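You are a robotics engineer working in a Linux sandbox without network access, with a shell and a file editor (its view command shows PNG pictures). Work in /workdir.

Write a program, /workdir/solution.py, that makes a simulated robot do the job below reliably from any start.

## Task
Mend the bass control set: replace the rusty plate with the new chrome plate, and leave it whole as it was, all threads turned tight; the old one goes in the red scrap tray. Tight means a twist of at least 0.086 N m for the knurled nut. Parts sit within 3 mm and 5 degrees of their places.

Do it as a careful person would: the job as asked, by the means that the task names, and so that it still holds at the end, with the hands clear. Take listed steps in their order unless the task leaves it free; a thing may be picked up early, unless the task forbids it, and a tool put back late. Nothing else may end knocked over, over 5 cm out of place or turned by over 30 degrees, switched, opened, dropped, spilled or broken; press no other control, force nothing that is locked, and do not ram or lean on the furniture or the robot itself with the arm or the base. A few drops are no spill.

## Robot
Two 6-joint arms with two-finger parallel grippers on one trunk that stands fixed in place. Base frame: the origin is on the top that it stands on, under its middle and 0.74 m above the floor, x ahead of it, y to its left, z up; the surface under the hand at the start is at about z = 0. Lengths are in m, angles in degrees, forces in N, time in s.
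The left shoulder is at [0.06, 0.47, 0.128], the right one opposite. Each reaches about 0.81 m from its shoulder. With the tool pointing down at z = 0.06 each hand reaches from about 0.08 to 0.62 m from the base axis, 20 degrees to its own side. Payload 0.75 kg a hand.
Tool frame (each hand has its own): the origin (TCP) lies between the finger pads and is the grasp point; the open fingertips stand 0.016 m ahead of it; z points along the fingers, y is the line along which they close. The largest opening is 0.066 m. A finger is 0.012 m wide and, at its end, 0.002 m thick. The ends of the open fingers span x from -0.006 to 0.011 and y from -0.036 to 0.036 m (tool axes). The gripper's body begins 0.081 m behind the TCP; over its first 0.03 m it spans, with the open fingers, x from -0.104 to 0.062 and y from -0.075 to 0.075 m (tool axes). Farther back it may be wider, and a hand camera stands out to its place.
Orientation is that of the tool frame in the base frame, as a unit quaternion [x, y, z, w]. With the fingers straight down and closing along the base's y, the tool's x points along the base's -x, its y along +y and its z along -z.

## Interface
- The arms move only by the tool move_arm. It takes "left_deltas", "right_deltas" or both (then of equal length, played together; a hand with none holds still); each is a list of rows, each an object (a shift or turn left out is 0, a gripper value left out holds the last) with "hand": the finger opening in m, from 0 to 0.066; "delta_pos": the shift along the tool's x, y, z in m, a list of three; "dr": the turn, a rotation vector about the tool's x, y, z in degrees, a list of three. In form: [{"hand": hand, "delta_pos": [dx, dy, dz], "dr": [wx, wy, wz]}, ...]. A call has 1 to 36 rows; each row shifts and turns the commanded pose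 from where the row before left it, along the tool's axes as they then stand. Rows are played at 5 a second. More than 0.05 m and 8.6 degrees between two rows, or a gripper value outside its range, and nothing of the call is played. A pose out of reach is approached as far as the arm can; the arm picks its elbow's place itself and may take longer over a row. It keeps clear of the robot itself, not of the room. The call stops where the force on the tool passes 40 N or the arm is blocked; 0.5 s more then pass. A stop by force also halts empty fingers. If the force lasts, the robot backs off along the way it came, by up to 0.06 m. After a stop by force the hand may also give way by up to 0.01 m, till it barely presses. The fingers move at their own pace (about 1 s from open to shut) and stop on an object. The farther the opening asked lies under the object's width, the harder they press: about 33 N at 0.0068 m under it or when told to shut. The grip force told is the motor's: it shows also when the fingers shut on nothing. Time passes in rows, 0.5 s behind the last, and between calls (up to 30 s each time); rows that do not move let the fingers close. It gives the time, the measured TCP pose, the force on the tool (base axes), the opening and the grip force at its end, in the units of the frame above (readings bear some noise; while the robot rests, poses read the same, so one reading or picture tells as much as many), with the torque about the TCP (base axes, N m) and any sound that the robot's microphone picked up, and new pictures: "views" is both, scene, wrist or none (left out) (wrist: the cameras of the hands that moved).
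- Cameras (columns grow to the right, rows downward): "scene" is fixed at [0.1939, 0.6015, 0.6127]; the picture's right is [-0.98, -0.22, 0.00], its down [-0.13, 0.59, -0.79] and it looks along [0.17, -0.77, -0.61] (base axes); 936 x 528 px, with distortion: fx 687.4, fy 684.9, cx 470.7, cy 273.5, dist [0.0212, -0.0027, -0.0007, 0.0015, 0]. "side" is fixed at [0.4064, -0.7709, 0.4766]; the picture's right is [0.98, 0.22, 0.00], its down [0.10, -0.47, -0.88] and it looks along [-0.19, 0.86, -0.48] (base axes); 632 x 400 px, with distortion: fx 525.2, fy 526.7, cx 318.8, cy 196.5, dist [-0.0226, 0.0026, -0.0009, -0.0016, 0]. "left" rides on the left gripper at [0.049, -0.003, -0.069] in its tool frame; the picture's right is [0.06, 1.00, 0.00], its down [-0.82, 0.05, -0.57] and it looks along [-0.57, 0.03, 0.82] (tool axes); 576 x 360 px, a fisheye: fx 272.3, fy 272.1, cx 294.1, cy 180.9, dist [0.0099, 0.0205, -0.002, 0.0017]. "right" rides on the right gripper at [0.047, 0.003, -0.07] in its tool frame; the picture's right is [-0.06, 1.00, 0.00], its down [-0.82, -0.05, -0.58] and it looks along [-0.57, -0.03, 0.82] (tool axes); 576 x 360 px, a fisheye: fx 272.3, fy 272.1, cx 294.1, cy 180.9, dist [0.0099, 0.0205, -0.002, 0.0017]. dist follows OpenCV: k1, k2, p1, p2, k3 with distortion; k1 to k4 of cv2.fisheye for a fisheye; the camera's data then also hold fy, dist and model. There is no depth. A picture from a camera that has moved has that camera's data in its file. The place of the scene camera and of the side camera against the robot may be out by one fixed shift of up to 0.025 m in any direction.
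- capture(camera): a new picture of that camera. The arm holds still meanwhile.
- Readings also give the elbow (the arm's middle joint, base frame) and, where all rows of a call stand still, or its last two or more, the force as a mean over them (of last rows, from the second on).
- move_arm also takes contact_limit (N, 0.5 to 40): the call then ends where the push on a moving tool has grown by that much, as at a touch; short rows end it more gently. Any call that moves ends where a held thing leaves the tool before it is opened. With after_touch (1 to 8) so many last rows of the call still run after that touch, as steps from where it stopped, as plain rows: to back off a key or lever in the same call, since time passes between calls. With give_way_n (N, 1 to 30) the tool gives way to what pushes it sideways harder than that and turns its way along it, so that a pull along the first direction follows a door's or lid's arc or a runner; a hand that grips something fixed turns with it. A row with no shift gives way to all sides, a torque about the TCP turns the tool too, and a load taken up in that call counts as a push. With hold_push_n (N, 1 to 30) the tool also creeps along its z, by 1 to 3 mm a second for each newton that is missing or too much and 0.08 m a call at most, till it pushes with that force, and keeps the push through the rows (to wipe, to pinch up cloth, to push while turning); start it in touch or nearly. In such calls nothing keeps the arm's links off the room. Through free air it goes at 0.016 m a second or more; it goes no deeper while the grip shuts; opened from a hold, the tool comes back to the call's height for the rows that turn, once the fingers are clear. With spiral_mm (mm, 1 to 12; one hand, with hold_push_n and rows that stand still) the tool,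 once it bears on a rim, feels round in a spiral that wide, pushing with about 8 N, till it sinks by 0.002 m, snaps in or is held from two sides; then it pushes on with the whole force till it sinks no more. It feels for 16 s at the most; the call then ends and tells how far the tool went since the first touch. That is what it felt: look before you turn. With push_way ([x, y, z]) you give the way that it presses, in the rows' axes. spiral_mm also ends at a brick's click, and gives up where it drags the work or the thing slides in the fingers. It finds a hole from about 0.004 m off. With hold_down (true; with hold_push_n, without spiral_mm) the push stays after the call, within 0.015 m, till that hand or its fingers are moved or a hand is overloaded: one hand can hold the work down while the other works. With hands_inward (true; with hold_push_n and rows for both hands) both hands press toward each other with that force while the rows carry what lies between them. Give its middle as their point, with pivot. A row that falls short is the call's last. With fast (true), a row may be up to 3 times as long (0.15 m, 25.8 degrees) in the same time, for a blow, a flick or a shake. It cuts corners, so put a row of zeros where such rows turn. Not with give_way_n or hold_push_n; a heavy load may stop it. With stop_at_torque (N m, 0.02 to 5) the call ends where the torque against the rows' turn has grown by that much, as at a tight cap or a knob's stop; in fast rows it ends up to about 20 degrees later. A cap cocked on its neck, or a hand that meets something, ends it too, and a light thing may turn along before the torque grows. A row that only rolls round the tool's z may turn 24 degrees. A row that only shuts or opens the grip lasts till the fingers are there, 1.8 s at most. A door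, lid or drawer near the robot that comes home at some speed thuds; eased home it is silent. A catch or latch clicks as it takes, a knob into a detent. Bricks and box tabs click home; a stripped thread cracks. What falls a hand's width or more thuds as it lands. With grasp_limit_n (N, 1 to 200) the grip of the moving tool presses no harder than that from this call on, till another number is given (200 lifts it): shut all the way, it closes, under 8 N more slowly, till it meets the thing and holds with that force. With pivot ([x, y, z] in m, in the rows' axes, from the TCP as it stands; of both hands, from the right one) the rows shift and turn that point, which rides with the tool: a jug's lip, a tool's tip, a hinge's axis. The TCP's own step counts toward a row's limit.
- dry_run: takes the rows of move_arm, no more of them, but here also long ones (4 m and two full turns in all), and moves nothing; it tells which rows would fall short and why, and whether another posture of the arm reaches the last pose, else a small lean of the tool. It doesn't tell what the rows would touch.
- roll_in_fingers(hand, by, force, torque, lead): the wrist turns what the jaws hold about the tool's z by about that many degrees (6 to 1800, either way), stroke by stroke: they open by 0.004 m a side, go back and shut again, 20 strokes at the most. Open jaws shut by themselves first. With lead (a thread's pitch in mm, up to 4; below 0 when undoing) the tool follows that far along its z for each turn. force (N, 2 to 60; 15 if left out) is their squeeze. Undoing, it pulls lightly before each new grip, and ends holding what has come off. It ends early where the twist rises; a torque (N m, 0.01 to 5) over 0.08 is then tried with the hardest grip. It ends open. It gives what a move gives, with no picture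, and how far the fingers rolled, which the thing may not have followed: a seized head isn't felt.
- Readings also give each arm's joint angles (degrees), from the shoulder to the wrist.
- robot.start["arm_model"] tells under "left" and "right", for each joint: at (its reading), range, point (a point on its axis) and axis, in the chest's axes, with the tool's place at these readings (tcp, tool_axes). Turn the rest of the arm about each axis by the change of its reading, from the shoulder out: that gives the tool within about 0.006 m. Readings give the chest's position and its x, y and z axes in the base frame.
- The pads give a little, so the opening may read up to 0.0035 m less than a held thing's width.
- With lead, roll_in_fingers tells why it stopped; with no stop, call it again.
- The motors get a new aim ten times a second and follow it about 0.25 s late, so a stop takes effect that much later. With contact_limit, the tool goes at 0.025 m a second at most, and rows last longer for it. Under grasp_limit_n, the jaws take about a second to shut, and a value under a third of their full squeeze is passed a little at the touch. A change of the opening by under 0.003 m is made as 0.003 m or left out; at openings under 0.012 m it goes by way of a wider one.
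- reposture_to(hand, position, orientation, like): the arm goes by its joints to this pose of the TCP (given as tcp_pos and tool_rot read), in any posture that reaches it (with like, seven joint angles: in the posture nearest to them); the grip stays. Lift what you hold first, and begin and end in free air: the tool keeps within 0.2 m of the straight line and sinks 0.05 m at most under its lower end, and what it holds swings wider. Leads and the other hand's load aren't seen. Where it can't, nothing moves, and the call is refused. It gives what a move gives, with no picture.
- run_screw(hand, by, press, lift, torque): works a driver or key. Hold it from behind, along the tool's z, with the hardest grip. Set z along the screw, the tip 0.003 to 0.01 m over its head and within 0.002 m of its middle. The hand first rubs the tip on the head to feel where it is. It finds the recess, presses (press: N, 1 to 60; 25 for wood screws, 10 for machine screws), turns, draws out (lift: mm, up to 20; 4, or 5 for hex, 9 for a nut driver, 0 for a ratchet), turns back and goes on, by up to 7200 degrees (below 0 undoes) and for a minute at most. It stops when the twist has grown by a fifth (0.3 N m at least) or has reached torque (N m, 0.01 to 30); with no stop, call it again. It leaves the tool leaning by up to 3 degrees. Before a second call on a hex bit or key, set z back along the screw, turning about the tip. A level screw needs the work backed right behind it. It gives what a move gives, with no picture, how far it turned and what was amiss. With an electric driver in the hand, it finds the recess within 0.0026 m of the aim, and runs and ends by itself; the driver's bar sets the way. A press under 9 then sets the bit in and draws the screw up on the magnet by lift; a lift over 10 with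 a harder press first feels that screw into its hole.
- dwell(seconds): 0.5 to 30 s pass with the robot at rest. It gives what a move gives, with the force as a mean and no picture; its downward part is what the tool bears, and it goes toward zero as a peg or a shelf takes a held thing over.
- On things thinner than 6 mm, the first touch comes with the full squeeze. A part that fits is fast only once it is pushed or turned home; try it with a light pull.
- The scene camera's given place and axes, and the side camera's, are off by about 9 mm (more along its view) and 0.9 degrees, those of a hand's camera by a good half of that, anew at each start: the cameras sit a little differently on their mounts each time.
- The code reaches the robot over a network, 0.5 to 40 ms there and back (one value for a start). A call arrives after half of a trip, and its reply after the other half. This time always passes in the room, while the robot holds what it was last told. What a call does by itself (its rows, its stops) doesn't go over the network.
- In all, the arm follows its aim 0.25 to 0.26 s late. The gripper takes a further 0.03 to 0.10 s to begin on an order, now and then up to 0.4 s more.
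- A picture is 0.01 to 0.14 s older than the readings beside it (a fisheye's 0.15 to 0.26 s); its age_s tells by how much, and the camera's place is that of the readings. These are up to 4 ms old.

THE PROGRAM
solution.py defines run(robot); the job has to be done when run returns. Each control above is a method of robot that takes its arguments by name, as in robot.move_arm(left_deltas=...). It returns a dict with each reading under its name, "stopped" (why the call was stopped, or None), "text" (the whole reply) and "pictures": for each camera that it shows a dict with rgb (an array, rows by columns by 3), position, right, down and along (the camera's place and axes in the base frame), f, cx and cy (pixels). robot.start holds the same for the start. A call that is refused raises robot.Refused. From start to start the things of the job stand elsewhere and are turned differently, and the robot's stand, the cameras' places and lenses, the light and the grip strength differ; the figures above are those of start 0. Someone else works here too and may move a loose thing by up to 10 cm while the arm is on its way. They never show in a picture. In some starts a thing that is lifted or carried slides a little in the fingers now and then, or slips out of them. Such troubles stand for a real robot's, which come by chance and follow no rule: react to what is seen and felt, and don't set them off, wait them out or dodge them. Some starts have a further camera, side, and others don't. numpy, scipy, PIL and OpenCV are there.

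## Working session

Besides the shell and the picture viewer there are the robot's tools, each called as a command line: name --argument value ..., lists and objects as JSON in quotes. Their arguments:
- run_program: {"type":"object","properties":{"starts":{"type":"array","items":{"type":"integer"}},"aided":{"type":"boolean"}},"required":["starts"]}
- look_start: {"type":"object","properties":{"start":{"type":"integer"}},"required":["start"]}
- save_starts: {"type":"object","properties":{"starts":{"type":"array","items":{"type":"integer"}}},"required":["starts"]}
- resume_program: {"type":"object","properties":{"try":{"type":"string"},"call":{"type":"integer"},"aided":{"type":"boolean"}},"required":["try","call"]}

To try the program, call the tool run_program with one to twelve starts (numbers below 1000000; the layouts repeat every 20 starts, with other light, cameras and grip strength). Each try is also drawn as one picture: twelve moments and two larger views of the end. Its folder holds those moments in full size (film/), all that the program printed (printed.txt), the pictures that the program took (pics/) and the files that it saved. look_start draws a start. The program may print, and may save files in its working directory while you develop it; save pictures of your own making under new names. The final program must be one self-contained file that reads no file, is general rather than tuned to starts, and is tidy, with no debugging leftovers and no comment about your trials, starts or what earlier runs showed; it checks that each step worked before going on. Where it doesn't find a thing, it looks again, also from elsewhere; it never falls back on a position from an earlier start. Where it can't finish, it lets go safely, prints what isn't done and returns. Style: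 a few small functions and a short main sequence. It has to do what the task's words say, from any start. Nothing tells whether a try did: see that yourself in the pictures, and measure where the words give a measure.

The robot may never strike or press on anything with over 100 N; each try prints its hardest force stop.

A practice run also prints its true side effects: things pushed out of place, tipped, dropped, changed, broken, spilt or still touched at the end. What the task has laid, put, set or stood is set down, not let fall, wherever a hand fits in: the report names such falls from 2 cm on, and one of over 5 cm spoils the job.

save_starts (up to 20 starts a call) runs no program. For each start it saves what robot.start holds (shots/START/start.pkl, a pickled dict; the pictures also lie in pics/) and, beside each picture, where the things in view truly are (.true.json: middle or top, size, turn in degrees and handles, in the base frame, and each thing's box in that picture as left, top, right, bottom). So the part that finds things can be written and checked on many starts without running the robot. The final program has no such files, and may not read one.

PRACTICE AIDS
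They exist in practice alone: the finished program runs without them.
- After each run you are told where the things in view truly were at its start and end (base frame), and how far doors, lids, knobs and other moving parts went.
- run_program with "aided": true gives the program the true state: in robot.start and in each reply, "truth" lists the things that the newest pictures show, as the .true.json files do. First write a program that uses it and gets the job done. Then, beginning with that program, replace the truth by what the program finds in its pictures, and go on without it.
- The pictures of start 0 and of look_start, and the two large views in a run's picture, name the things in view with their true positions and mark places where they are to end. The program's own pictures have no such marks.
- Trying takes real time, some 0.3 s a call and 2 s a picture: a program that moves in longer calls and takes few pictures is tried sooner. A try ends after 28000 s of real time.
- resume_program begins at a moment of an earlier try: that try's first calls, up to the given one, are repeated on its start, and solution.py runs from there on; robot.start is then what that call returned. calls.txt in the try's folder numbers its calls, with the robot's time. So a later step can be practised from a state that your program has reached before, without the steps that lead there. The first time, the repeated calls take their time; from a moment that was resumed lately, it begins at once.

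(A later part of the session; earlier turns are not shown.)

```bash
cd /workdir && cat src/a_geom.py src/a_things.py
```

```text
"""Mend the bass control set: swap its rusty plate for the chrome one.

Every fine move is guided by a hand camera. The camera is first placed against the fingers that it
sees; the wooden base of the set, which is screwed to the table, then tells where the hand truly is.
"""
from collections import namedtuple
from contextlib import suppress

import cv2
import numpy as np
from scipy.ndimage import gaussian_filter, gaussian_filter1d, map_coordinates
from scipy.spatial.transform import Rotation

MM = 0.001
UP = np.array([0.0, 0.0, 1.0])
DOWN = np.diag([-1.0, 1.0, -1.0])
TIP = 0.016               # from the TCP to the fingertips
GRIP_X = 0.003            # where along the tool's x a part is held

# Sizes of the set. Heights are above the table; the base's frame has y along the row of pots.
BASE_HALF = np.array([0.032, 0.0953])
BASE_TOP = 0.0178
SCREWS = np.array([[x, y, 0.021] for x in (-0.0222, 0.0222) for y in (-0.0855, 0.0855)])
POT_PITCH = 0.052
PLATE_HALF = np.array([0.016, 0.080])
PLATE_TOP = 0.036
THREAD_TOP = 0.041        # of a nut's foot, where its thread takes
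THREAD_TURN = 2250        # degrees from there to the plate
SHAFT_TOP = 0.056
KNOB_FOOT = 0.044
KNOB_TOP = 0.062
REST_TOP = 0.018          # of the blocks that the new plate lies on

# Edges of the finger on the +y side, from its inner face: outer ridge, tip, far side of the pad.
FINGER = MM * np.array([[[4.9, 1.97, 16], [12.56, 18.48, -22]],
                        [[4.9, 0, 16], [-4.9, 0, 16]],
                        [[-4.9, -0.05, 16], [-28.95, 6.71, -50]]])
PAD_X = 0.0037
BURNT = 250               # a colour value from here on may be cut off


class Trouble(Exception):
    """A step did not work."""


# ---------------------------------------------------------------- geometry

def turn(vector):
    """Rotation matrix of a rotation vector in degrees."""
    return Rotation.from_rotvec(np.asarray(vector, float), degrees=True).as_matrix()


def turn_vector(matrix):
    return Rotation.from_matrix(matrix).as_rotvec(degrees=True)


def yawed(angle):
    return turn(angle * UP)


def wrapped(angle):
    return (angle + 180) % 360 - 180


def norm(vectors):
    return np.linalg.norm(vectors, axis=-1)


def grid(*ranges):
    return np.stack(np.meshgrid(*ranges), -1).reshape(-1, len(ranges))


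class Frame:
    """A place and three axes."""

    def __init__(self, position, axes):
        self.position, self.axes = np.array(position, float), np.array(axes, float)

    @property
    def yaw(self):
        """How far its y is turned from the y of the outer frame, seen from above."""
        return np.degrees(np.arctan2(-self.axes[0, 1], self.axes[1, 1]))

    def outer(self, points):
        return np.asarray(points) @ self.axes.T + self.position

    def inner(self, points):
        return (np.asarray(points) - self.position) @ self.axes

    def __matmul__(self, other):
        return Frame(self.outer(other.position), self.axes @ other.axes)

    def inverse(self):
        return Frame(-self.position @ self.axes, self.axes.T)

    def nudged(self, change):
        """Shifted by change[:3] and turned about its own origin by change[3:], in the outer axes."""
        return Frame(self.position + change[:3], turn(change[3:]) @ self.axes)

    def beyond(self, other):
        """The change that nudges another frame to this one."""
        return np.r_[self.position - other.position, turn_vector(self.axes @ other.axes.T)]


def raised(frame, height):
    return Frame(frame.position + height * UP, frame.axes)


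def spun(frame, angle):
    """The frame turned about its own z."""
    return Frame(frame.position, frame.axes @ yawed(angle))


def levelled(frame, z):
    """The frame set flat at height z."""
    return Frame(np.r_[frame.position[:2], z], yawed(frame.yaw))


def outline(points, along, out):
    """Edge samples, each with a neighbour along the edge and one on its brighter side."""
    points = np.asarray(points, float)
    return np.stack([points, points + 1e-5 * np.asarray(along), points + 1e-5 * np.asarray(out)])


def line(start, end, out, count, span=(0.04, 0.96)):
    start, end = np.asarray(start, float), np.asarray(end, float)
    return outline(start + np.linspace(*span, count)[:, None] * (end - start), end - start, out)


def arc(centre, radius, count, middle=0.0, width=360.0, out=1):
    angles = np.radians(middle + width * ((np.arange(count) + 0.5) / count - 0.5))
    spokes = np.c_[np.cos(angles), np.sin(angles), np.zeros(count)]
    return outline(np.asarray(centre) + radius * spokes, np.cross(UP, spokes), out * spokes)


def joined(outlines):
    return np.concatenate(outlines, axis=1)


# ---------------------------------------------------------------- pictures

def sample(image, pixels):
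    return map_coordinates(image, [pixels[..., 1], pixels[..., 0]], order=1, mode="nearest")


def disc(width):
    return cv2.getStructuringElement(cv2.MORPH_ELLIPSE, (width, width))


def table_tint(rgb):
    """The table's colour against its green, from the bright pixels in a picture's middle that are not burnt out."""
    middle = rgb[:, rgb.shape[1] // 4:-rgb.shape[1] // 4]
    sound = middle[(middle[..., 1] > 0.7 * np.percentile(rgb[..., 1], 90)) & (middle.max(axis=2) < BURNT)]
    return np.median(sound / sound[:, 1:2], axis=0)


def balanced(rgb, tint):
    """A picture's colours divided by those of the table.

    What is burnt out gets the table's colour, or that of metal if it outshines the table round about.
    """
    red, green, blue = np.moveaxis(rgb, 2, 0)
    bright = np.float32(green > 0.7 * np.percentile(green, 90))
    shine = np.clip(blue * cv2.blur(bright, (91, 91)) / (1.05 * cv2.blur(bright * blue, (91, 91)) + 1e-3), 1, 2)
    green = np.maximum(green, (green > BURNT) * blue / shine / tint[2])
    red = np.maximum(red, (red > BURNT) * green * tint[0])
    blue = np.maximum(blue, (blue > BURNT) * np.minimum(shine, 1.17) * red / tint[0] * tint[2])
    return np.dstack([red, green, blue]) / (tint * np.median(green[bright > 0]))


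class Picture:
    """A hand camera's picture, its colours divided by those of the table, and sorted into layers.

    tool is where the hand was, mount the camera's frame in it, held the half size of what it carried.
    """

    def __init__(self, shot, tool, mount, opening, held, tint=None):
        self.tool, self.mount, self.opening, self.held = tool, mount, opening, held
        self.focal = np.array([shot["f"], shot["fy"]])
        self.centre = np.array([shot["cx"], shot["cy"]])
        self.series = np.r_[shot["dist"][::-1], 1.0]
        self.tint = table_tint(np.float32(shot["rgb"])) if tint is None else tint
        rgb = balanced(np.float32(shot["rgb"]), self.tint)
        self.size = np.array(rgb.shape[1::-1])
        self.grey = gaussian_filter(rgb[..., 1:].mean(axis=2), 0.4)
        sharp = gaussian_filter(rgb, (0.6, 0.6, 0)) + 0.03
        self.light = np.log(sharp[..., 0] + 0.05)
        self.blue = np.clip(np.log(sharp[..., 2] / sharp[..., 0]) / 0.16, -1.5, 1.2)
        self.metal = np.clip(2.5 * self.blue - 0.5, 0, 1)
        self.chrome = self.metal * (self.grey > 0.7 * cv2.morphologyEx(self.grey, cv2.MORPH_CLOSE, disc(25)))
        bluer = np.float32(self.blue + 0.5 - cv2.medianBlur(np.uint8(100 * np.clip(self.blue + 0.5, 0, 2)), 91) / 100)
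        peak = np.maximum(cv2.dilate(cv2.blur(bluer, (2, 2)), np.ones((15, 15))), 0.5)
        self.ring = np.clip(3 * bluer / peak - 0.65, 0, 1)
        red, green, blue = np.moveaxis(gaussian_filter(rgb, (1, 1, 0)) + 0.01, 2, 0)
        self.red = np.float32((red > 1.85 * green) & (blue > 0.88 * green) & (red > 0.2))
        self.wood = np.float32((red > 1.14 * green) & (red > 1.2 * blue) & (red > 0.14)) * (1 - self.red)
        matt = cv2.morphologyEx(green, cv2.MORPH_OPEN, disc(13))
        self.rust = gaussian_filter(self.wood, 0.8)
        self.black = np.float32((matt < 0.4) & (red < 1.14 * green))
        self.table = np.float32((green > 0.35) & (abs(gaussian_filter(self.blue, 1.5) + 0.2) < 0.45))

    def project(self, points):
        """Pixels of points given in the camera's frame."""
        radius = np.hypot(points[..., 0], points[..., 1]) + 1e-12
        angle = np.arctan2(radius, points[..., 2])
        scale = angle * np.polyval(self.series, angle ** 2) / radius
        return points[..., :2] * scale[..., None] * self.focal + self.centre

    def shows(self, pixels, margin=4):
        inside = ((pixels > margin) & (pixels < self.size - 1 - margin)).all(axis=-1)
        return inside & (norm(pixels - self.centre) < 1.07 * self.focal[0] - margin)

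    def clear(self, points):
        """Which points, given in the tool's frame, neither the fingers nor their load hide."""
        eye = self.mount.position
        x, y, _ = np.moveaxis(eye + (points - eye) * (TIP - eye[2]) / np.maximum(points[..., 2:] - eye[2], 1e-3), -1, 0)
        outward = abs(y) - self.opening / 2
        behind_finger = (outward > -0.0015) & (x < np.maximum(0.011 - 0.2 * outward, -0.002))
        behind_load = (x < GRIP_X + 1.3 * self.held[1]) & (abs(y) < 1.15 * self.held[0])
        return ~behind_finger & ~behind_load


def edge_normals(pixels):
    along, out = pixels[1] - pixels[0], pixels[2] - pixels[0]
    normals = np.c_[-along[:, 1], along[:, 0]] / (norm(along)[:, None] + 1e-30)
    return normals * np.sign((normals * out).sum(axis=1))[:, None]


def find_edges(image, pixels, normals, reach):
    """The steepest rise within reach along each normal: its pixel and its height."""
    steps = np.arange(-reach - 2, reach + 2.01, 0.25)
    profile = sample(image, pixels[:, None] + steps[:, None] * normals[:, None])
    rise = 8 * gaussian_filter1d(profile, 2.5, axis=1, order=1, mode="nearest")
    best = 8 + rise[:, 8:-8].argmax(axis=1)
    before, peak, after = (rise[np.arange(len(best)), best + k] for k in (-1, 0, 1))
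    fine = np.clip(0.5 * (before - after) / (before - 2 * peak + after - 1e-9), -1, 1)
    is_peak = (peak >= before) & (peak >= after)
    return pixels + (steps[best] + 0.25 * fine)[:, None] * normals, peak * is_peak


def fit_edges(draw, detect, start, spread, reaches):
    """Fit a model's numbers so that its outline lies on the edges of a picture.

    draw(numbers) gives the outline's pixels, detect(pixels, normals, reach) the edges found there and
    which of them count; spread is how far from zero each number is expected to lie.
    Returns the numbers and which samples ended on an edge.
    """
    numbers, spread = np.array(start, float), np.asarray(spread, float)
    for reach in reaches:
        pixels = draw(numbers)
        normals = edge_normals(pixels)
        found, good = detect(pixels[0], normals, reach)
        slopes = np.stack([((draw(numbers + step)[0] - pixels[0]) * normals).sum(axis=1)
                           for step in np.diag(1e-3 * spread)], axis=1) / 1e-3
        misses = ((found - pixels[0]) * normals).sum(axis=1)
        change = np.zeros(len(numbers))
        for scale in reach * np.array([1.0, 0.6, 0.4, 0.25, 0.25, 0.25]):
            weights = good / (1 + ((misses - slopes @ change) / scale) ** 2) ** 2 / max(0.25 * reach, 0.6) ** 2
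            change = np.linalg.solve(slopes.T @ (weights[:, None] * slopes) + np.eye(len(numbers)),
                                     slopes.T @ (weights * misses) - numbers / spread)
        numbers = numbers + change * spread
    return numbers, good & (abs(misses - slopes @ change) < 0.8)


def finger_outline(opening):
    one = joined([line(*FINGER[0], (1, 1, 1), 14, (0.06, 0.8)), line(*FINGER[1], (0, -1, 0.3), 6, (0.2, 0.8)),
                  line(*FINGER[2], (-0.3, -1, 0), 18, (0.04, 0.8))]) + [PAD_X, opening / 2, 0]
    return joined([one, one * [1, -1, 1]])


def fit_mount(mount, pictures):
    """The camera's frame in the tool's, from pictures of the fingers; and the share of edges met."""
    edges = [finger_outline(picture.opening) for picture in pictures]
    shifts = grid(*3 * [np.arange(-18, 18.1, 1.5) * MM])
    scores = 0
    for picture, edge in zip(pictures, edges):
        edge = edge[:, edge[0, :, 2] > 0]
        dark = gaussian_filter((picture.grey < 0.4).astype(float), 2.5)
        normals = edge_normals(picture.project(mount.inner(edge)))
        pixels = picture.project(mount.inner(edge[0] - shifts[:, None]))
        scores = scores + (sample(dark, pixels - 4 * normals) - sample(dark, pixels + 4 * normals)).mean(axis=1)

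    def draw(change):
        return joined([picture.project(mount.nudged(change).inner(edge)) for picture, edge in zip(pictures, edges)])

    def detect(pixels, normals, reach):
        parts = zip(pictures, np.split(pixels, len(pictures)), np.split(normals, len(pictures)))
        found, rise = map(np.concatenate, zip(*(find_edges(picture.grey, p, n, reach) for picture, p, n in parts)))
        return found, (rise > 0.1) & pictures[0].shows(found)

    change, met = fit_edges(draw, detect, np.r_[shifts[scores.argmax()], 0, 0, 0], 3 * [0.008] + 3 * [0.45],
                            (16, 10, 6, 3, 2, 2))
    return mount.nudged(change), met.mean()


def base_outline(eye):
    """What a camera at eye, in the base's frame, sees of its edges and screws; and which are screws."""
    (x, y), rims = BASE_HALF, []
    for side in (-1, 1):
        z = 0 if side * eye[0] > x else BASE_TOP
        long_edge = line([side * x, -y, z], [side * x, y, z], (side, 0, 0), 48)
        beside_label = (abs((long_edge[0, :, 1] / POT_PITCH + 0.5) % 1 - 0.5) > 0.36) | (abs(long_edge[0, :, 1]) > 0.072)
        rims.append(long_edge[:, beside_label | (side > 0)])
        z = 0 if side * eye[1] > y else BASE_TOP
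        rims.append(line([-x, side * y, z], [x, side * y, z], (0, side, 0), 16, (0.07, 0.93)))
    rims = joined(rims)
    edges = joined([rims] + [arc(screw, 0.0035, 12, out=-1) for screw in SCREWS])
    sight = eye - edges[0]
    hidden = np.zeros(edges.shape[1], bool)
    for z in np.linspace(PLATE_TOP - 0.002, KNOB_TOP, 6):
        at = edges[0] + sight * ((z - edges[0, :, 2]) / sight[:, 2])[:, None]
        if z < PLATE_TOP:
            nearest, radius = np.clip(at[:, 1], -0.064, 0.064), PLATE_HALF[0]
        else:
            nearest, radius = POT_PITCH * np.clip(np.round(at[:, 1] / POT_PITCH), -1, 1), 0.010
        hidden |= np.hypot(at[:, 0], at[:, 1] - nearest) < radius + 0.0015
    return edges[:, ~hidden], (np.arange(len(hidden)) >= rims.shape[1])[~hidden]


def fit_base(picture, base, shift, tilt):
    """Correct a picture's tool frame, which is good to about shift (m) and tilt (degrees).

    Returns the frame and how many samples met the long edges, the ends and the screws.
    """
    tool, mount = base.inverse() @ picture.tool, picture.mount
    camera = tool @ mount
    edges, screw = base_outline(camera.position)
    wide = 3 * shift + 3 * np.radians(tilt) * tool.position[2]
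    start = np.zeros(6)
    if wide > 0.004:
        steps = np.linspace(-wide, wide, 25)
        shifts = grid(steps, steps, np.linspace(-2 * shift, 2 * shift, 7))
        rims = edges[:, ~screw]
        normals = edge_normals(picture.project(camera.inner(rims)))
        pixels = picture.project(camera.inner(rims[0] - shifts[:, None]))
        wood = gaussian_filter(picture.wood, 1.2)
        scores = sample(wood, pixels - 3 * normals) * np.clip(sample(picture.grey, pixels + 3 * normals), 0, 0.7)
        start[:3] = shifts[(scores * (1 - sample(wood, pixels + 3 * normals))).sum(axis=1).argmax()]

    def detect(pixels, normals, reach):
        found, rise = find_edges(picture.grey, pixels, normals, reach)
        on_wood = sample(picture.wood, found - 2.5 * normals) > 0.5
        seen = picture.shows(found) & picture.clear(tool.nudged(change).inner(edges[0]))
        return found, (rise > 0.07) & on_wood & seen & ((reach < 5) | ~screw)

    change = start
    for reaches in ((8, 6, 4), (4, 3, 2, 2)):
        edges, screw = base_outline((tool.nudged(change) @ mount).position)
        change, met = fit_edges(lambda c: picture.project((tool.nudged(c) @ mount).inner(edges)), detect, change,
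                                3 * [shift] + 3 * [tilt], reaches)
    end = abs(edges[0, :, 1]) > BASE_HALF[1] - 1e-4
    return base @ tool.nudged(change), np.array([(met & ~screw & ~end).sum(), (met & end).sum(), (met & screw).sum()])


# ---------------------------------------------------------------- loose things

# How a thing looks from above: the picture layer that it shows in, the height of that face, its half size, the
# radius of its corners, the width of the border that differs from it, the least score of a true match, its holes
# along y and the levels that it may lie at.
Kind = namedtuple("Kind", "name layer height half corner border least holes levels", defaults=(0.42, (), (0,)))
BASE = Kind("control set", "wood", 0.015, BASE_HALF, 0.003, 0.015)
TRAY = Kind("scrap tray", "red", 0.024, (0.0425, 0.105), 0.012, 0.015)
RUSTY = Kind("rusty plate", "wood", 0.002, PLATE_HALF, 0.016, 0.008, least=0.62, levels=(0, 0.009, 0.018))
CHROME = Kind("chrome plate", "chrome", 0.002, PLATE_HALF, 0.016, 0.012, least=0.5,
              holes=(-POT_PITCH, 0, POT_PITCH), levels=(REST_TOP, 0.009, 0))
NUT = Kind("nut", "ring", 0.006, (0.0083, 0.0083), 0.0083, 0.004, least=0.33, holes=(0,))
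KNOB = Kind("knob", "black", 0.010, (0.010, 0.010), 0.010, 0.007, least=0.48)


def plan_view(pictures, layer, points):
    """Per point: 1 where the last picture that sees it shows the layer, -1 where not, 0 if none sees it."""
    field = 0
    for picture in pictures:
        local = picture.tool.inner(points)
        pixels = picture.project(picture.mount.inner(local))
        seen = picture.shows(pixels) & picture.clear(local)
        field = np.where(seen, 2 * sample(getattr(picture, layer), pixels) - 1, field)
    return np.float32(field)


def outside(kind, points):
    """How far points in a thing's own frame lie outside its outline, seen from above."""
    beyond = abs(points[..., :2]) - kind.half + kind.corner
    return norm(np.maximum(beyond, 0)) + np.minimum(beyond.max(axis=-1), 0) - kind.corner


def matches(pictures, kind, level, near, radius, avoid):
    """For each turn of a thing that lies at that level: its frame where it fits the pictures best, and a score."""
    cell, face = 0.0008 if kind.half[1] < 0.02 else 0.002, level + kind.height
    reach = int((norm(kind.half) + kind.border) / cell) + 1
    steps = cell * np.arange(-reach - int(radius / cell), reach + int(radius / cell) + 1)
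    points = grid(steps + near.position[0], steps + near.position[1], [face]).reshape(len(steps), -1, 3)
    field = plan_view(pictures, kind.layer, points)
    seen, least_seen = np.float32(field != 0), 0.3 if np.any(pictures[0].held) else 0.7
    pale, around = np.float32(plan_view(pictures, "metal", points) > 0), 2 * (int(0.1 / cell),)
    on_leaflet = cv2.blur(pale, around) > 0.55 * cv2.blur(seen, around)
    allowed = np.uint8((norm(points[..., :2] - near.position[:2]) <= radius) & ~on_leaflet)
    for eye in ((picture.tool @ picture.mount).position for picture in pictures):
        for point in avoid:
            behind = eye + (point - eye) * (eye[2] - face) / (eye[2] - point[2])
            cv2.circle(allowed, np.int32((behind - points[0, 0])[:2] / cell).tolist(), int(0.014 / cell), 0, -1)
    steps = cell * np.arange(-reach, reach + 1)
    for yaw in near.yaw + (np.arange(-90, 90, 3) if kind.half[0] != kind.half[1] else np.zeros(1)):
        local = grid(steps, steps, [0]).reshape(len(steps), -1, 3) @ yawed(yaw)
        distance = outside(kind, local)
        to_hole = np.min([norm(local - [0, y, 0]) for y in kind.holes] + [np.ones_like(distance)], axis=0)
        zones = [(1, (distance < 0) & (to_hole > 0.0052)), (-1, (distance > cell) & (distance < kind.border)),
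                 (-1, to_hole < 0.004)]
        shares = [(sign, zone / zone.sum()) for sign, zone in zones if zone.any()]
        means = [sign * cv2.filter2D(field, -1, share) / np.maximum(cv2.filter2D(seen, -1, share), least_seen)
                 for sign, share in shares]
        scores = np.where(allowed, (np.min(means, axis=0) + np.mean(means[:2], axis=0)) / 2, -1)
        yield Frame(points.reshape(-1, 3)[scores.argmax()] - kind.height * UP, yawed(yaw)), scores.max()


def find(pictures, kind, near, radius, avoid=()):
    """The best match of a kind within radius of a frame: the frame of its foot, and a score up to 1.

    What shows in line with one of the points to avoid does not count.
    """
    return max((match for level in kind.levels for match in matches(pictures, kind, level, near, radius, avoid)),
               key=lambda match: match[1])


def knob_outline(eye):
    """The foot of a knob on the side of a camera at eye, and the rim of its dome on the other."""
    bearing = np.degrees(np.arctan2(eye[1], eye[0]))
    return joined([arc([0, 0, 0], 0.0098, 14, bearing, 100), arc([0, 0, 0.0135], 0.0098, 22, bearing + 180, 160)])


def nut_outline():
    return joined([arc([0, 0, 0.006], 0.0083, 24, out=-1), arc([0, 0, 0.006], 0.005, 24)])


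def plate_outline(holes=(-1, 0, 1)):
    x, y = PLATE_HALF[0], PLATE_HALF[1] - PLATE_HALF[0]
    sides = [line([side * x, -y, 0.002], [side * x, y, 0.002], (-side, 0, 0), 24) for side in (-1, 1)]
    ends = [arc([0, side * y, 0.002], x, 10, 90 * side, 180, -1) for side in (-1, 1)]
    return joined(sides + ends + [arc([0, k * POT_PITCH, 0.002], 0.0048, 16) for k in holes])


def fit_outline(picture, layer, camera, thing, edges, spread, reaches=(8, 5, 3, 2, 2)):
    """Correct a thing's frame by its outline. Returns it and the share of the visible samples met."""
    def draw(change):
        pixels = picture.project(camera.inner(thing.nudged(change[:6]).outer(edges)))
        return pixels + change[6] * edge_normals(pixels)

    def detect(pixels, normals, reach):
        found, rise = find_edges(layer, pixels, normals, reach)
        return found, (rise > 0.18) & picture.shows(found)

    change, met = fit_edges(draw, detect, np.zeros(7), np.r_[spread, 0.5], reaches)
    return thing.nudged(change[:6]), met.sum() / max(picture.shows(draw(change)[0]).sum(), 1)
```

```bash
cd /workdir && cat src/b_arm.py src/c_bench.py
```

```text
# ---------------------------------------------------------------- arms

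WRIST = 0.2               # from the TCP back to the wrist joint
REACH = 0.592             # from the shoulder to the wrist, with the elbow still bent
CRUISE = 0.102            # TCP height at which a carried part clears the set
JOINT_STIFFNESS = 245.0   # N m / rad


def over(frame):
    return raised(frame, max(CRUISE - frame.position[2], 0))


def rolled(tool, angle):
    """A tool frame turned about the axis of the held part; clockwise from above is positive."""
    pivot = Frame([GRIP_X, 0, 0], np.eye(3))
    return spun(tool @ pivot, angle) @ pivot.inverse()


def rows_along(path, stride, swing=8):
    rows = []
    for start, end in zip(path, path[1:]):
        spin = turn_vector(start.axes.T @ end.axes)
        count = int(max(norm(end.position - start.position) / stride, norm(spin) / swing)) + 1
        shift = start.inner(end.position) / count
        rows += [{"delta_pos": (shift @ turn(spin * k / count)).tolist(), "dr": (spin / count).tolist()}
                 for k in range(count)]
    return rows


class Arm:
    """One arm: what it was told (aim), what its motors read (read) and where it truly is (tool)."""

    def __init__(self, robot, side):
        self.robot, self.side = robot, side
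        self.sign = 1 if side == "left" else -1
        self.shoulder = np.array([0.06, 0.47 * self.sign, 0.128])
        self.note(robot.start)
        self.aim = self.read
        self.sag = np.zeros(6)                        # from the aim to the reading, at rest
        self.error = np.zeros(6)                      # from the reading to the true frame ...
        self.twist = Frame(np.zeros(3), np.eye(3))    # ... and the last joint's own part of that
        self.drag = 4.0                               # the force that friction shows on the way down
        self.held = self.load = None                  # the part that it carries, and its frame in the tool's
        self.tint, self.views = None, []
        shot = robot.start["pictures"][side]
        axes = Rotation.from_matrix(np.c_[shot["right"], shot["down"], shot["along"]]).as_matrix()
        self.mount = self.read.inverse() @ Frame(shot["position"], axes)

    def note(self, reply):
        self.reply = reply
        self.read = Frame(self["tcp_pos"], Rotation.from_quat(self["tool_rot"]).as_matrix())

    def __getitem__(self, reading):
        return self.reply[f"{self.side}_{reading}"]

    @property
    def tool(self):
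        return self.true(self.read)

    def true(self, read):
        return read.nudged(self.error) @ self.twist

    def aim_for(self, goal):
        return (goal @ self.twist.inverse()).nudged(-self.error).nudged(-self.sag)

    def correct(self, tool):
        """Learn that the hand is truly at this frame."""
        tilt = Rotation.align_vectors(tool.axes[:, 2], self.read.axes[:, 2])[0]
        self.error = np.r_[tool.position - self.read.position, tilt.as_rotvec(degrees=True)]
        self.twist = self.read.nudged(self.error).inverse() @ tool

    def grip_at(self, thing):
        """The hand's frame that has its load at that frame."""
        return thing @ self.load.inverse()

    def stretch(self, goal):
        """How far the wrist would be from the shoulder."""
        return norm(goal.outer([0, 0, -WRIST]) - self.shoulder)

    def within_reach(self, goal):
        """The goal, drawn toward the shoulder as far as it has to be."""
        inward = (self.shoulder - goal.position) * [1, 1, 0]
        while self.stretch(goal) > REACH:
            goal = Frame(goal.position + 0.02 * inward, goal.axes)
        return goal

    def bearing(self, frame):
        outward = frame.outer([0, 0, -WRIST]) - self.shoulder
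        return np.degrees(np.arctan2(outward[1], outward[0]))

    def wrist_turn(self, frame):
        """The angle that the last joint takes for a frame that points about downward."""
        return wrapped(frame.yaw - self.bearing(frame))

    def route(self, goal):
        """The aims that lead to a true frame, turning the hand the way round that the wrist allows."""
        end = self.aim_for(goal)
        swing = self.wrist_turn(end) + self.bearing(end) - self.wrist_turn(self.aim) - self.bearing(self.aim)
        midway = Frame((self.aim.position + end.position) / 2, yawed(swing / 2) @ self.aim.axes)
        return [self.aim, midway, end] if abs(swing) > 60 else [self.aim, end]

    def reaches(self, goal, margin=0.0):
        """Whether the hand can come down on a frame from above, with that margin toward the trunk."""
        if self.stretch(over(goal)) > REACH or abs(self.wrist_turn(goal)) > 150:
            return False
        goal = Frame(goal.position - margin * goal.position * [1, 1, 0] / norm(goal.position[:2]), goal.axes)
        rows = rows_along(self.route(over(goal)) + [self.aim_for(goal)], stride=1, swing=180)
        verdict = self.robot.dry_run(**{self.side + "_deltas": rows})["text"]
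        return "short" not in verdict

    def play(self, rows, aim, **options):
        """Play rows that end at aim. Tells whether they were all played."""
        for first in range(0, len(rows), 36):
            self.note(self.robot.move_arm(**{self.side + "_deltas": rows[first:first + 36]}, **options))
            whole = not self.reply["stopped"] and "short" not in self.reply["text"]
            if not whole:
                break
        self.aim = aim if whole else self.read.nudged(-self.sag)
        if self.held and ("left the tool" in self.reply["text"] or self["gripper_width"] < self.held.kind.half[0]):
            part, self.held = self.held, None
            part.fell_at(self.tool @ self.load)
            raise Trouble(f"the {part.kind.name} slipped out of the fingers")
        return whole

    def steer(self, aim, stride=0.015):
        """Lead the aim along a straight line to a new one."""
        return self.play(rows_along([self.aim, aim], stride), aim)

    def shift(self, vector):
        return self.steer(self.aim.nudged(np.r_[vector, 0, 0, 0]))

    def move(self, goal):
        path = self.route(goal)
        return self.play(rows_along(path, stride=0.03), path[-1])

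    def rise(self):
        if self.tool.position[2] < CRUISE - 0.005:
            self.shift((CRUISE + 0.012 - self.tool.position[2]) * UP)

    def travel(self, goal):
        """Go over everything to the point above a goal, arriving from above."""
        self.rise()
        self.move(raised(over(goal), 0.012))
        self.steer(raised(self.aim, -0.012), stride=0.004)
        self.learn_sag(0.3)

    def learn_sag(self, rate):
        self.sag += rate * (self.read.beyond(self.aim) - self.sag)

    def fingers(self, opening):
        self.held = None
        self.play([{"hand": opening}, {}, {}], self.aim)

    def grasp(self, kind):
        """Shut the fingers. Tells whether they closed on something as wide as that kind."""
        self.fingers(0)
        return self.grips(kind)

    def grips(self, kind):
        return -0.0045 < self["gripper_width"] - 2 * kind.half[0] < 0.002

    def let_go(self, opening):
        self.relax()
        self.fingers(opening)
        self.glide(raised(self.tool, 0.02))
        self.rise()

    def roll(self, angle):
        count = int(abs(angle) / 23) + 1
        return self.play([{"dr": [0, 0, angle / count]}] * count, rolled(self.aim, angle), pivot=[GRIP_X, 0, 0])

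    def relax(self):
        """Take the strain out of shoulder and elbow, so that the hand neither presses nor drifts."""
        for _ in range(2):
            self.note(self.robot.dwell(seconds=0.6))
            wrist = self.read.outer([0, 0, -WRIST])
            axis = np.cross(UP, wrist - self.shoulder)
            change = np.zeros(6)
            for joint in (self.shoulder, self["elbow"]):
                spin = axis * (axis @ np.cross(wrist - joint, self["mean force"])) / (axis @ axis) / JOINT_STIFFNESS
                change += np.r_[np.cross(spin, self.read.position - joint), np.degrees(spin)]
            self.steer(self.aim.nudged(change))

    def glide(self, goal, push=6.0, step=0.0025):
        """Go straight up or down to a true frame in short steps, steering sideways by the readings.

        The joints keep sliding one way, so their friction does not upset the steering. On the way up
        it steers only lightly, as a shaft may still guide the hand.
        Tells whether the goal's height was reached before the hand pushed or pulled that hard.
        """
        way = np.sign(goal.position[2] - self.tool.position[2])
        limit, steered = self.drag + push, np.zeros(2)
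        for _ in range(80):
            miss = goal.beyond(self.tool)
            if way * miss[2] < 0.0009:
                return True
            rise = way * np.clip(abs(miss[2]), 0.001, step * (2 if abs(miss[2]) > 0.02 else 1))
            sideways = np.clip(0.6 * miss[:2] - 0.5 * steered * (way > 0), -abs(rise), abs(rise))
            steered += sideways
            change = np.r_[sideways, rise, 0, 0, np.clip(0.5 * miss[5], -0.6, 0.6) * (way < 0)]
            if not self.steer(self.aim.nudged(change)) or -way * self["wrist_force"][2] > limit:
                break
            if way < 0 and miss[2] < -0.01:
                self.drag += 0.15 * np.clip(self["wrist_force"][2] - self.drag, -1, 1)
                self.learn_sag(0.15)
        return False

    def descend(self, goal, within):
        """Glide down to a true frame, and again from higher up while the hand ends too far beside it."""
        for _ in range(4):
            if self.tool.position[2] < goal.position[2] + 0.01:
                self.shift((goal.position[2] + 0.026 - self.tool.position[2]) * UP)
            if not self.glide(goal):
                return False
            if norm(goal.beyond(self.tool)[:2]) < within:
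                break
        return True

    def touch(self, goal, push=3.5):
        """Come down on something that is expected at a true frame. Returns how much higher it was met."""
        if self.tool.position[2] < goal.position[2] + 0.006 or self.glide(raised(goal, 0.005)):
            self.glide(raised(goal, -0.007), push, step=0.0015)
        return self.tool.position[2] - goal.position[2]

    def skim(self, goal, clearance):
        """Feel for the surface that the fingertips meet at goal, learn its height, and rest just clear of it."""
        above = self.touch(goal)
        if above < 0.009:
            self.error[2] -= above
        reached = above < 0.004 and self.descend(raised(goal, clearance), within=0.0011)
        self.relax()
        return reached

    def press(self, height, push):
        """Go down unsteered, so that a taper can centre the hand: to a height, a push or a snap."""
        for _ in range(40):
            self.shift(-0.0012 * UP)
            if self.tool.position[2] < height or self["wrist_force"][2] > self.drag + push or "snap" in self.reply["text"]:
                return

    def wipe(self, vector):
        """Slide along whatever the fingertips touch, pressing lightly on it."""
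        self.play(rows_along([self.aim, self.aim.nudged(np.r_[vector, 0, 0, 0])], 0.002), self.aim, hold_push_n=4)
        self.aim = self.read.nudged(-self.sag)

    def align(self, goal):
        """One correction of the hand's turn and of its place in plan."""
        change = goal.beyond(self.tool)
        change[2] = -0.003
        self.steer(self.aim.nudged(change))

    def picture(self):
        self.note(self.robot.dwell(seconds=0.5))
        shot = self.robot.capture(camera=self.side)["pictures"][self.side]
        held = self.held.kind.half if self.held else (0, 0)
        return Picture(shot, self.tool, self.mount, self["gripper_width"], held, self.tint)

    def retire(self):
        """Go to the arm's own side, out of the other's way."""
        self.travel(Frame([0.25, 0.38 * self.sign, 0.2], DOWN))

    def calibrate(self):
        """Place the camera against the fingers, with the bare table behind them."""
        for x, y, pitch in ((0.25, 0.25, 20), (0.22, 0.38, 25), (0.3, 0.15, 30)):
            self.move(Frame([x, y * self.sign, 0.22], turn([0, pitch, 0]) @ DOWN))
            pictures = []
            for opening in (0.025, 0.066):
                self.fingers(opening)
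                pictures.append(self.picture())
            mount, met = fit_mount(self.mount, pictures)
            if met > 0.65:
                self.mount, self.tint = mount, pictures[-1].tint
                return
        raise Trouble(f"the {self.side} camera does not show the fingers")

    def look_around(self, eye):
        """Pictures of the table with the camera at one place high above it, each with the hand's reading."""
        views = []
        self.travel(self.within_reach(Frame(eye - 0.08 * UP, DOWN)))
        for pitch in (-24, -6, 12, 30):
            axes = turn([0, pitch, 0]) @ DOWN
            self.move(self.within_reach(Frame(eye - axes @ self.mount.position, axes)))
            views.append((self.picture(), self.read))
        self.move(self.within_reach(Frame(eye - 0.08 * UP, DOWN)))
        return views


# ---------------------------------------------------------------- finding the way on the bench

SMALL_OPENING = 0.034


class Part:
    """A part of the job: its seat on the set, and where it was last known to lie when off it."""

    def __init__(self, kind, seat, place=None):
        self.kind, self.seat, self.place = kind, seat, place
        self.over_seat = False                        # whether it may have fallen back on its shaft
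        self.wound, self.twists = THREAD_TURN, []     # of a nut: degrees on its thread, and torques felt

    def fell_at(self, frame):
        self.place = levelled(frame, 0)
        self.over_seat = norm((frame.position - self.seat.position)[:2]) < 0.02


class Bench:
    """Both arms, the frames of the set's base and of the tray, and the parts."""

    def __init__(self, robot):
        self.arms = [Arm(robot, "left"), Arm(robot, "right")]
        self.arm, self.base, self.tray = self.arms[1], None, None
        self.knobs, self.nuts, self.rusty, self.chrome = [], [], None, None

    def use(self, arm):
        """Make an arm the one at work, once the other is out of its way."""
        if self.arm is not arm:
            self.arm.retire()
        self.arm = arm
        return arm

    def nearest_arm(self, place):
        return self.use(min(self.arms, key=lambda arm: norm(place.position - arm.shoulder)))

    def taken(self, but):
        """Where the knobs and nuts are, but for one."""
        return [part.place or part.seat for part in self.knobs + self.nuts if part is not but]

    def lookalikes(self, part):
        """Points where there is something else that may look like a knob or nut."""
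        along = grid([0], np.linspace(*POT_PITCH * np.array([-1.5, 1.5]), 13), [0])
        return [*(place.outer(part.kind.height * UP) for place in self.taken(but=part)), *self.base.outer(SCREWS),
                *self.base.outer(along + PLATE_TOP * UP), *(self.chrome.place or self.chrome.seat).outer(along)]


def small_load(depth=0.0, lean=0):
    """A knob's or nut's frame in the tool's, its foot that far below the fingertips of a hand that leans."""
    axes = (turn([0, lean, 0]) @ DOWN).T
    return Frame([GRIP_X, 0, TIP] - (depth + FINGER[1, 0, 0] * abs(axes[0, 2])) * axes[:, 2], axes)


def upright_grip(thing):
    return thing @ small_load().inverse()


def plate_load(lean):
    """A plate's frame in the tool's, held across its middle by a hand that leans along it."""
    axes = (yawed(90) @ turn([0, lean, 0]) @ DOWN).T
    return Frame([GRIP_X, 0, TIP - 0.008] - axes @ (0.001 * UP), axes)


def sight(arm, base, lost=False):
    """Learn from a picture of the set where the hand truly is. Returns the picture."""
    picture = arm.picture()
    for wide in (True,) if lost else (False, True):
        if wide:
            picture.tool = base @ find([picture], BASE, base, 0.08)[0].inverse() @ picture.tool
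            picture.tool = fit_base(picture, base, 0.008, 4)[0]
        tool, (long_edges, ends, screws) = fit_base(picture, base, 0.004, 1.5)
        if long_edges + screws / 2 >= 14 and ends + screws >= 10:
            arm.correct(tool)
            picture.tool = tool
            return picture
    raise Trouble("the set does not show where it should")


def lookout(arm, base, aside=0.0):
    """Where the hand's camera has the whole set before it."""
    return arm.within_reach(Frame(base.outer([-0.01, aside * arm.sign, 0.14]), base.axes @ DOWN))


def measure_base(arm, base):
    """The base's frame, from two sightings between which the hand goes a known way."""
    seen, read = [], []
    for aside in (0.1, 0.0):
        arm.travel(lookout(arm, base, aside))
        sight(arm, base, lost=True)
        seen.append(arm.tool)
        read.append(arm.read.position)
    ways = np.array([read[1] - read[0], seen[1].position - seen[0].position])
    angles = np.degrees(np.arctan2(ways[:, 1], ways[:, 0]))
    axes = yawed(wrapped(angles[0] - angles[1]))
    change = Frame((read[1] - axes @ seen[1].position) * [1, 1, 0], axes)
    arm.correct(change @ seen[1])
    return change @ base


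def best_match(bench, kind, near):
    """A large thing's frame from either arm's first look around, or else from a new search."""
    thing, score = max((find(arm.views, kind, near, 0.4) for arm in bench.arms), key=lambda match: match[1])
    return thing if score > kind.least else search(bench.arm, kind, near)


def survey(bench):
    """Find the set, the tray and the new plate, and tie both hands to the set."""
    views = {}
    for arm in bench.arms:
        arm.calibrate()
        arm.retire()
    for arm in bench.arms:
        views[arm] = bench.use(arm).look_around(np.array([0.25, 0.12 * arm.sign, 0.33]))
        arm.views = [picture for picture, _ in views[arm]]
    base = best_match(bench, BASE, Frame([0.3, 0, 0], np.eye(3)))
    first = bench.nearest_arm(base)
    base = bench.base = measure_base(first, base)
    for arm in sorted(bench.arms, key=lambda arm: arm is not first):
        if arm is not first:
            bench.use(arm).travel(lookout(arm, base))
            sight(arm, base, lost=True)
        for picture, read in views[arm]:
            picture.tool = arm.true(read)
    pots = [Frame(base.outer([0, k * POT_PITCH, 0]), base.axes) for k in (-1, 0, 1)]
    bench.knobs = [Part(KNOB, raised(pot, KNOB_FOOT)) for pot in pots]
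    bench.nuts = [Part(NUT, raised(pot, PLATE_TOP)) for pot in pots]
    bench.rusty = Part(RUSTY, raised(base, PLATE_TOP - 0.002))
    bench.chrome = Part(CHROME, bench.rusty.seat, best_match(bench, CHROME, base))
    bench.tray = best_match(bench, TRAY, base)


def search(arm, kind, near, avoid=()):
    """Look for a thing that is not where it was: from above that place, then from all round it."""
    for x, y, radius in ((0, 0, 0.14), (-0.06, 0.1, 0.3), (-0.06, -0.1, 0.3), (0, 0.2 * arm.sign, 0.45)):
        eye = np.r_[np.clip(near.position[0] + x, 0.2, 0.3), near.position[1] + y, 0.27]
        thing, score = find([picture for picture, _ in arm.look_around(eye)], kind, near, radius, avoid)
        if score > kind.least:
            return thing
    raise Trouble(f"the {kind.name} was not found")


def hover(arm, kind, thing, grip, avoid=()):
    """Bring the hand over a loose thing, wherever it is by now; grip(thing) is the hand's frame at it."""
    known, searched = thing, False
    for _ in range(7):
        arm.travel(grip(thing))
        seen, score = find([arm.picture()], kind, thing, 0.03, avoid)
        if score < kind.least:
            avoid = [*avoid, thing.outer(kind.height * UP)] if searched else avoid
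            seen, searched = search(arm, kind, known, avoid), True
        elif norm((seen.position - thing.position)[:2]) < 0.008 and abs(wrapped(seen.yaw - thing.yaw)) < 7:
            return seen
        thing = seen
    raise Trouble(f"the hand did not get over the {kind.name}")


def facing(arm, goal, yaw):
    """How far the last joint has to roll a hand at goal to give it that yaw."""
    return arm.wrist_turn(goal) - wrapped(yaw - arm.bearing(goal))


def approach(bench, goal):
    """Bring the hand truly over a goal on the set, which it sights while facing it. Returns the picture."""
    arm = bench.arm
    swing = facing(arm, goal, bench.base.yaw)
    for _ in range(3):
        arm.travel(raised(over(rolled(goal, swing)), PLATE_HALF[1] * norm(goal.axes[:2, 2])))
        before = arm.tool
        picture = sight(arm, bench.base)
        change = arm.tool.beyond(before)
        if norm(change[:3]) < 0.003 and norm(change[3:]) < 1.5:
            break
    if abs(swing) > 10:
        arm.roll(-swing)
    arm.align(goal)
    return picture


def free_spots(bench, part):
    """Places on the bare table which the arm at work reaches, the nearest to a part's seat first."""
    arm, base = bench.arm, bench.base
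    steps = np.arange(-0.3, 0.3, 0.004)
    points = base.outer(grid(steps, steps, [0])).reshape(len(steps), -1, 3)
    bare = cv2.medianBlur(np.uint8(plan_view(arm.views, "table", points) > 0), 3)
    room = 0.004 * cv2.distanceTransform(bare, cv2.DIST_L2, 5)
    spots = points[(room > 0.04) & (points[..., 0] < base.position[0])]
    for place in bench.taken(but=part):
        spots = spots[norm(spots[:, :2] - place.position[:2]) > 0.044]
    while len(spots):
        spot = Frame(spots[norm(spots - part.seat.position).argmin()], base.axes)
        goals = arm.grip_at(spot), upright_grip(spot)
        if all(arm.reaches(goal, margin=0.018) for goal in goals):
            yield spot
        spots = spots[norm(spots - spot.position) > 0.015]
```

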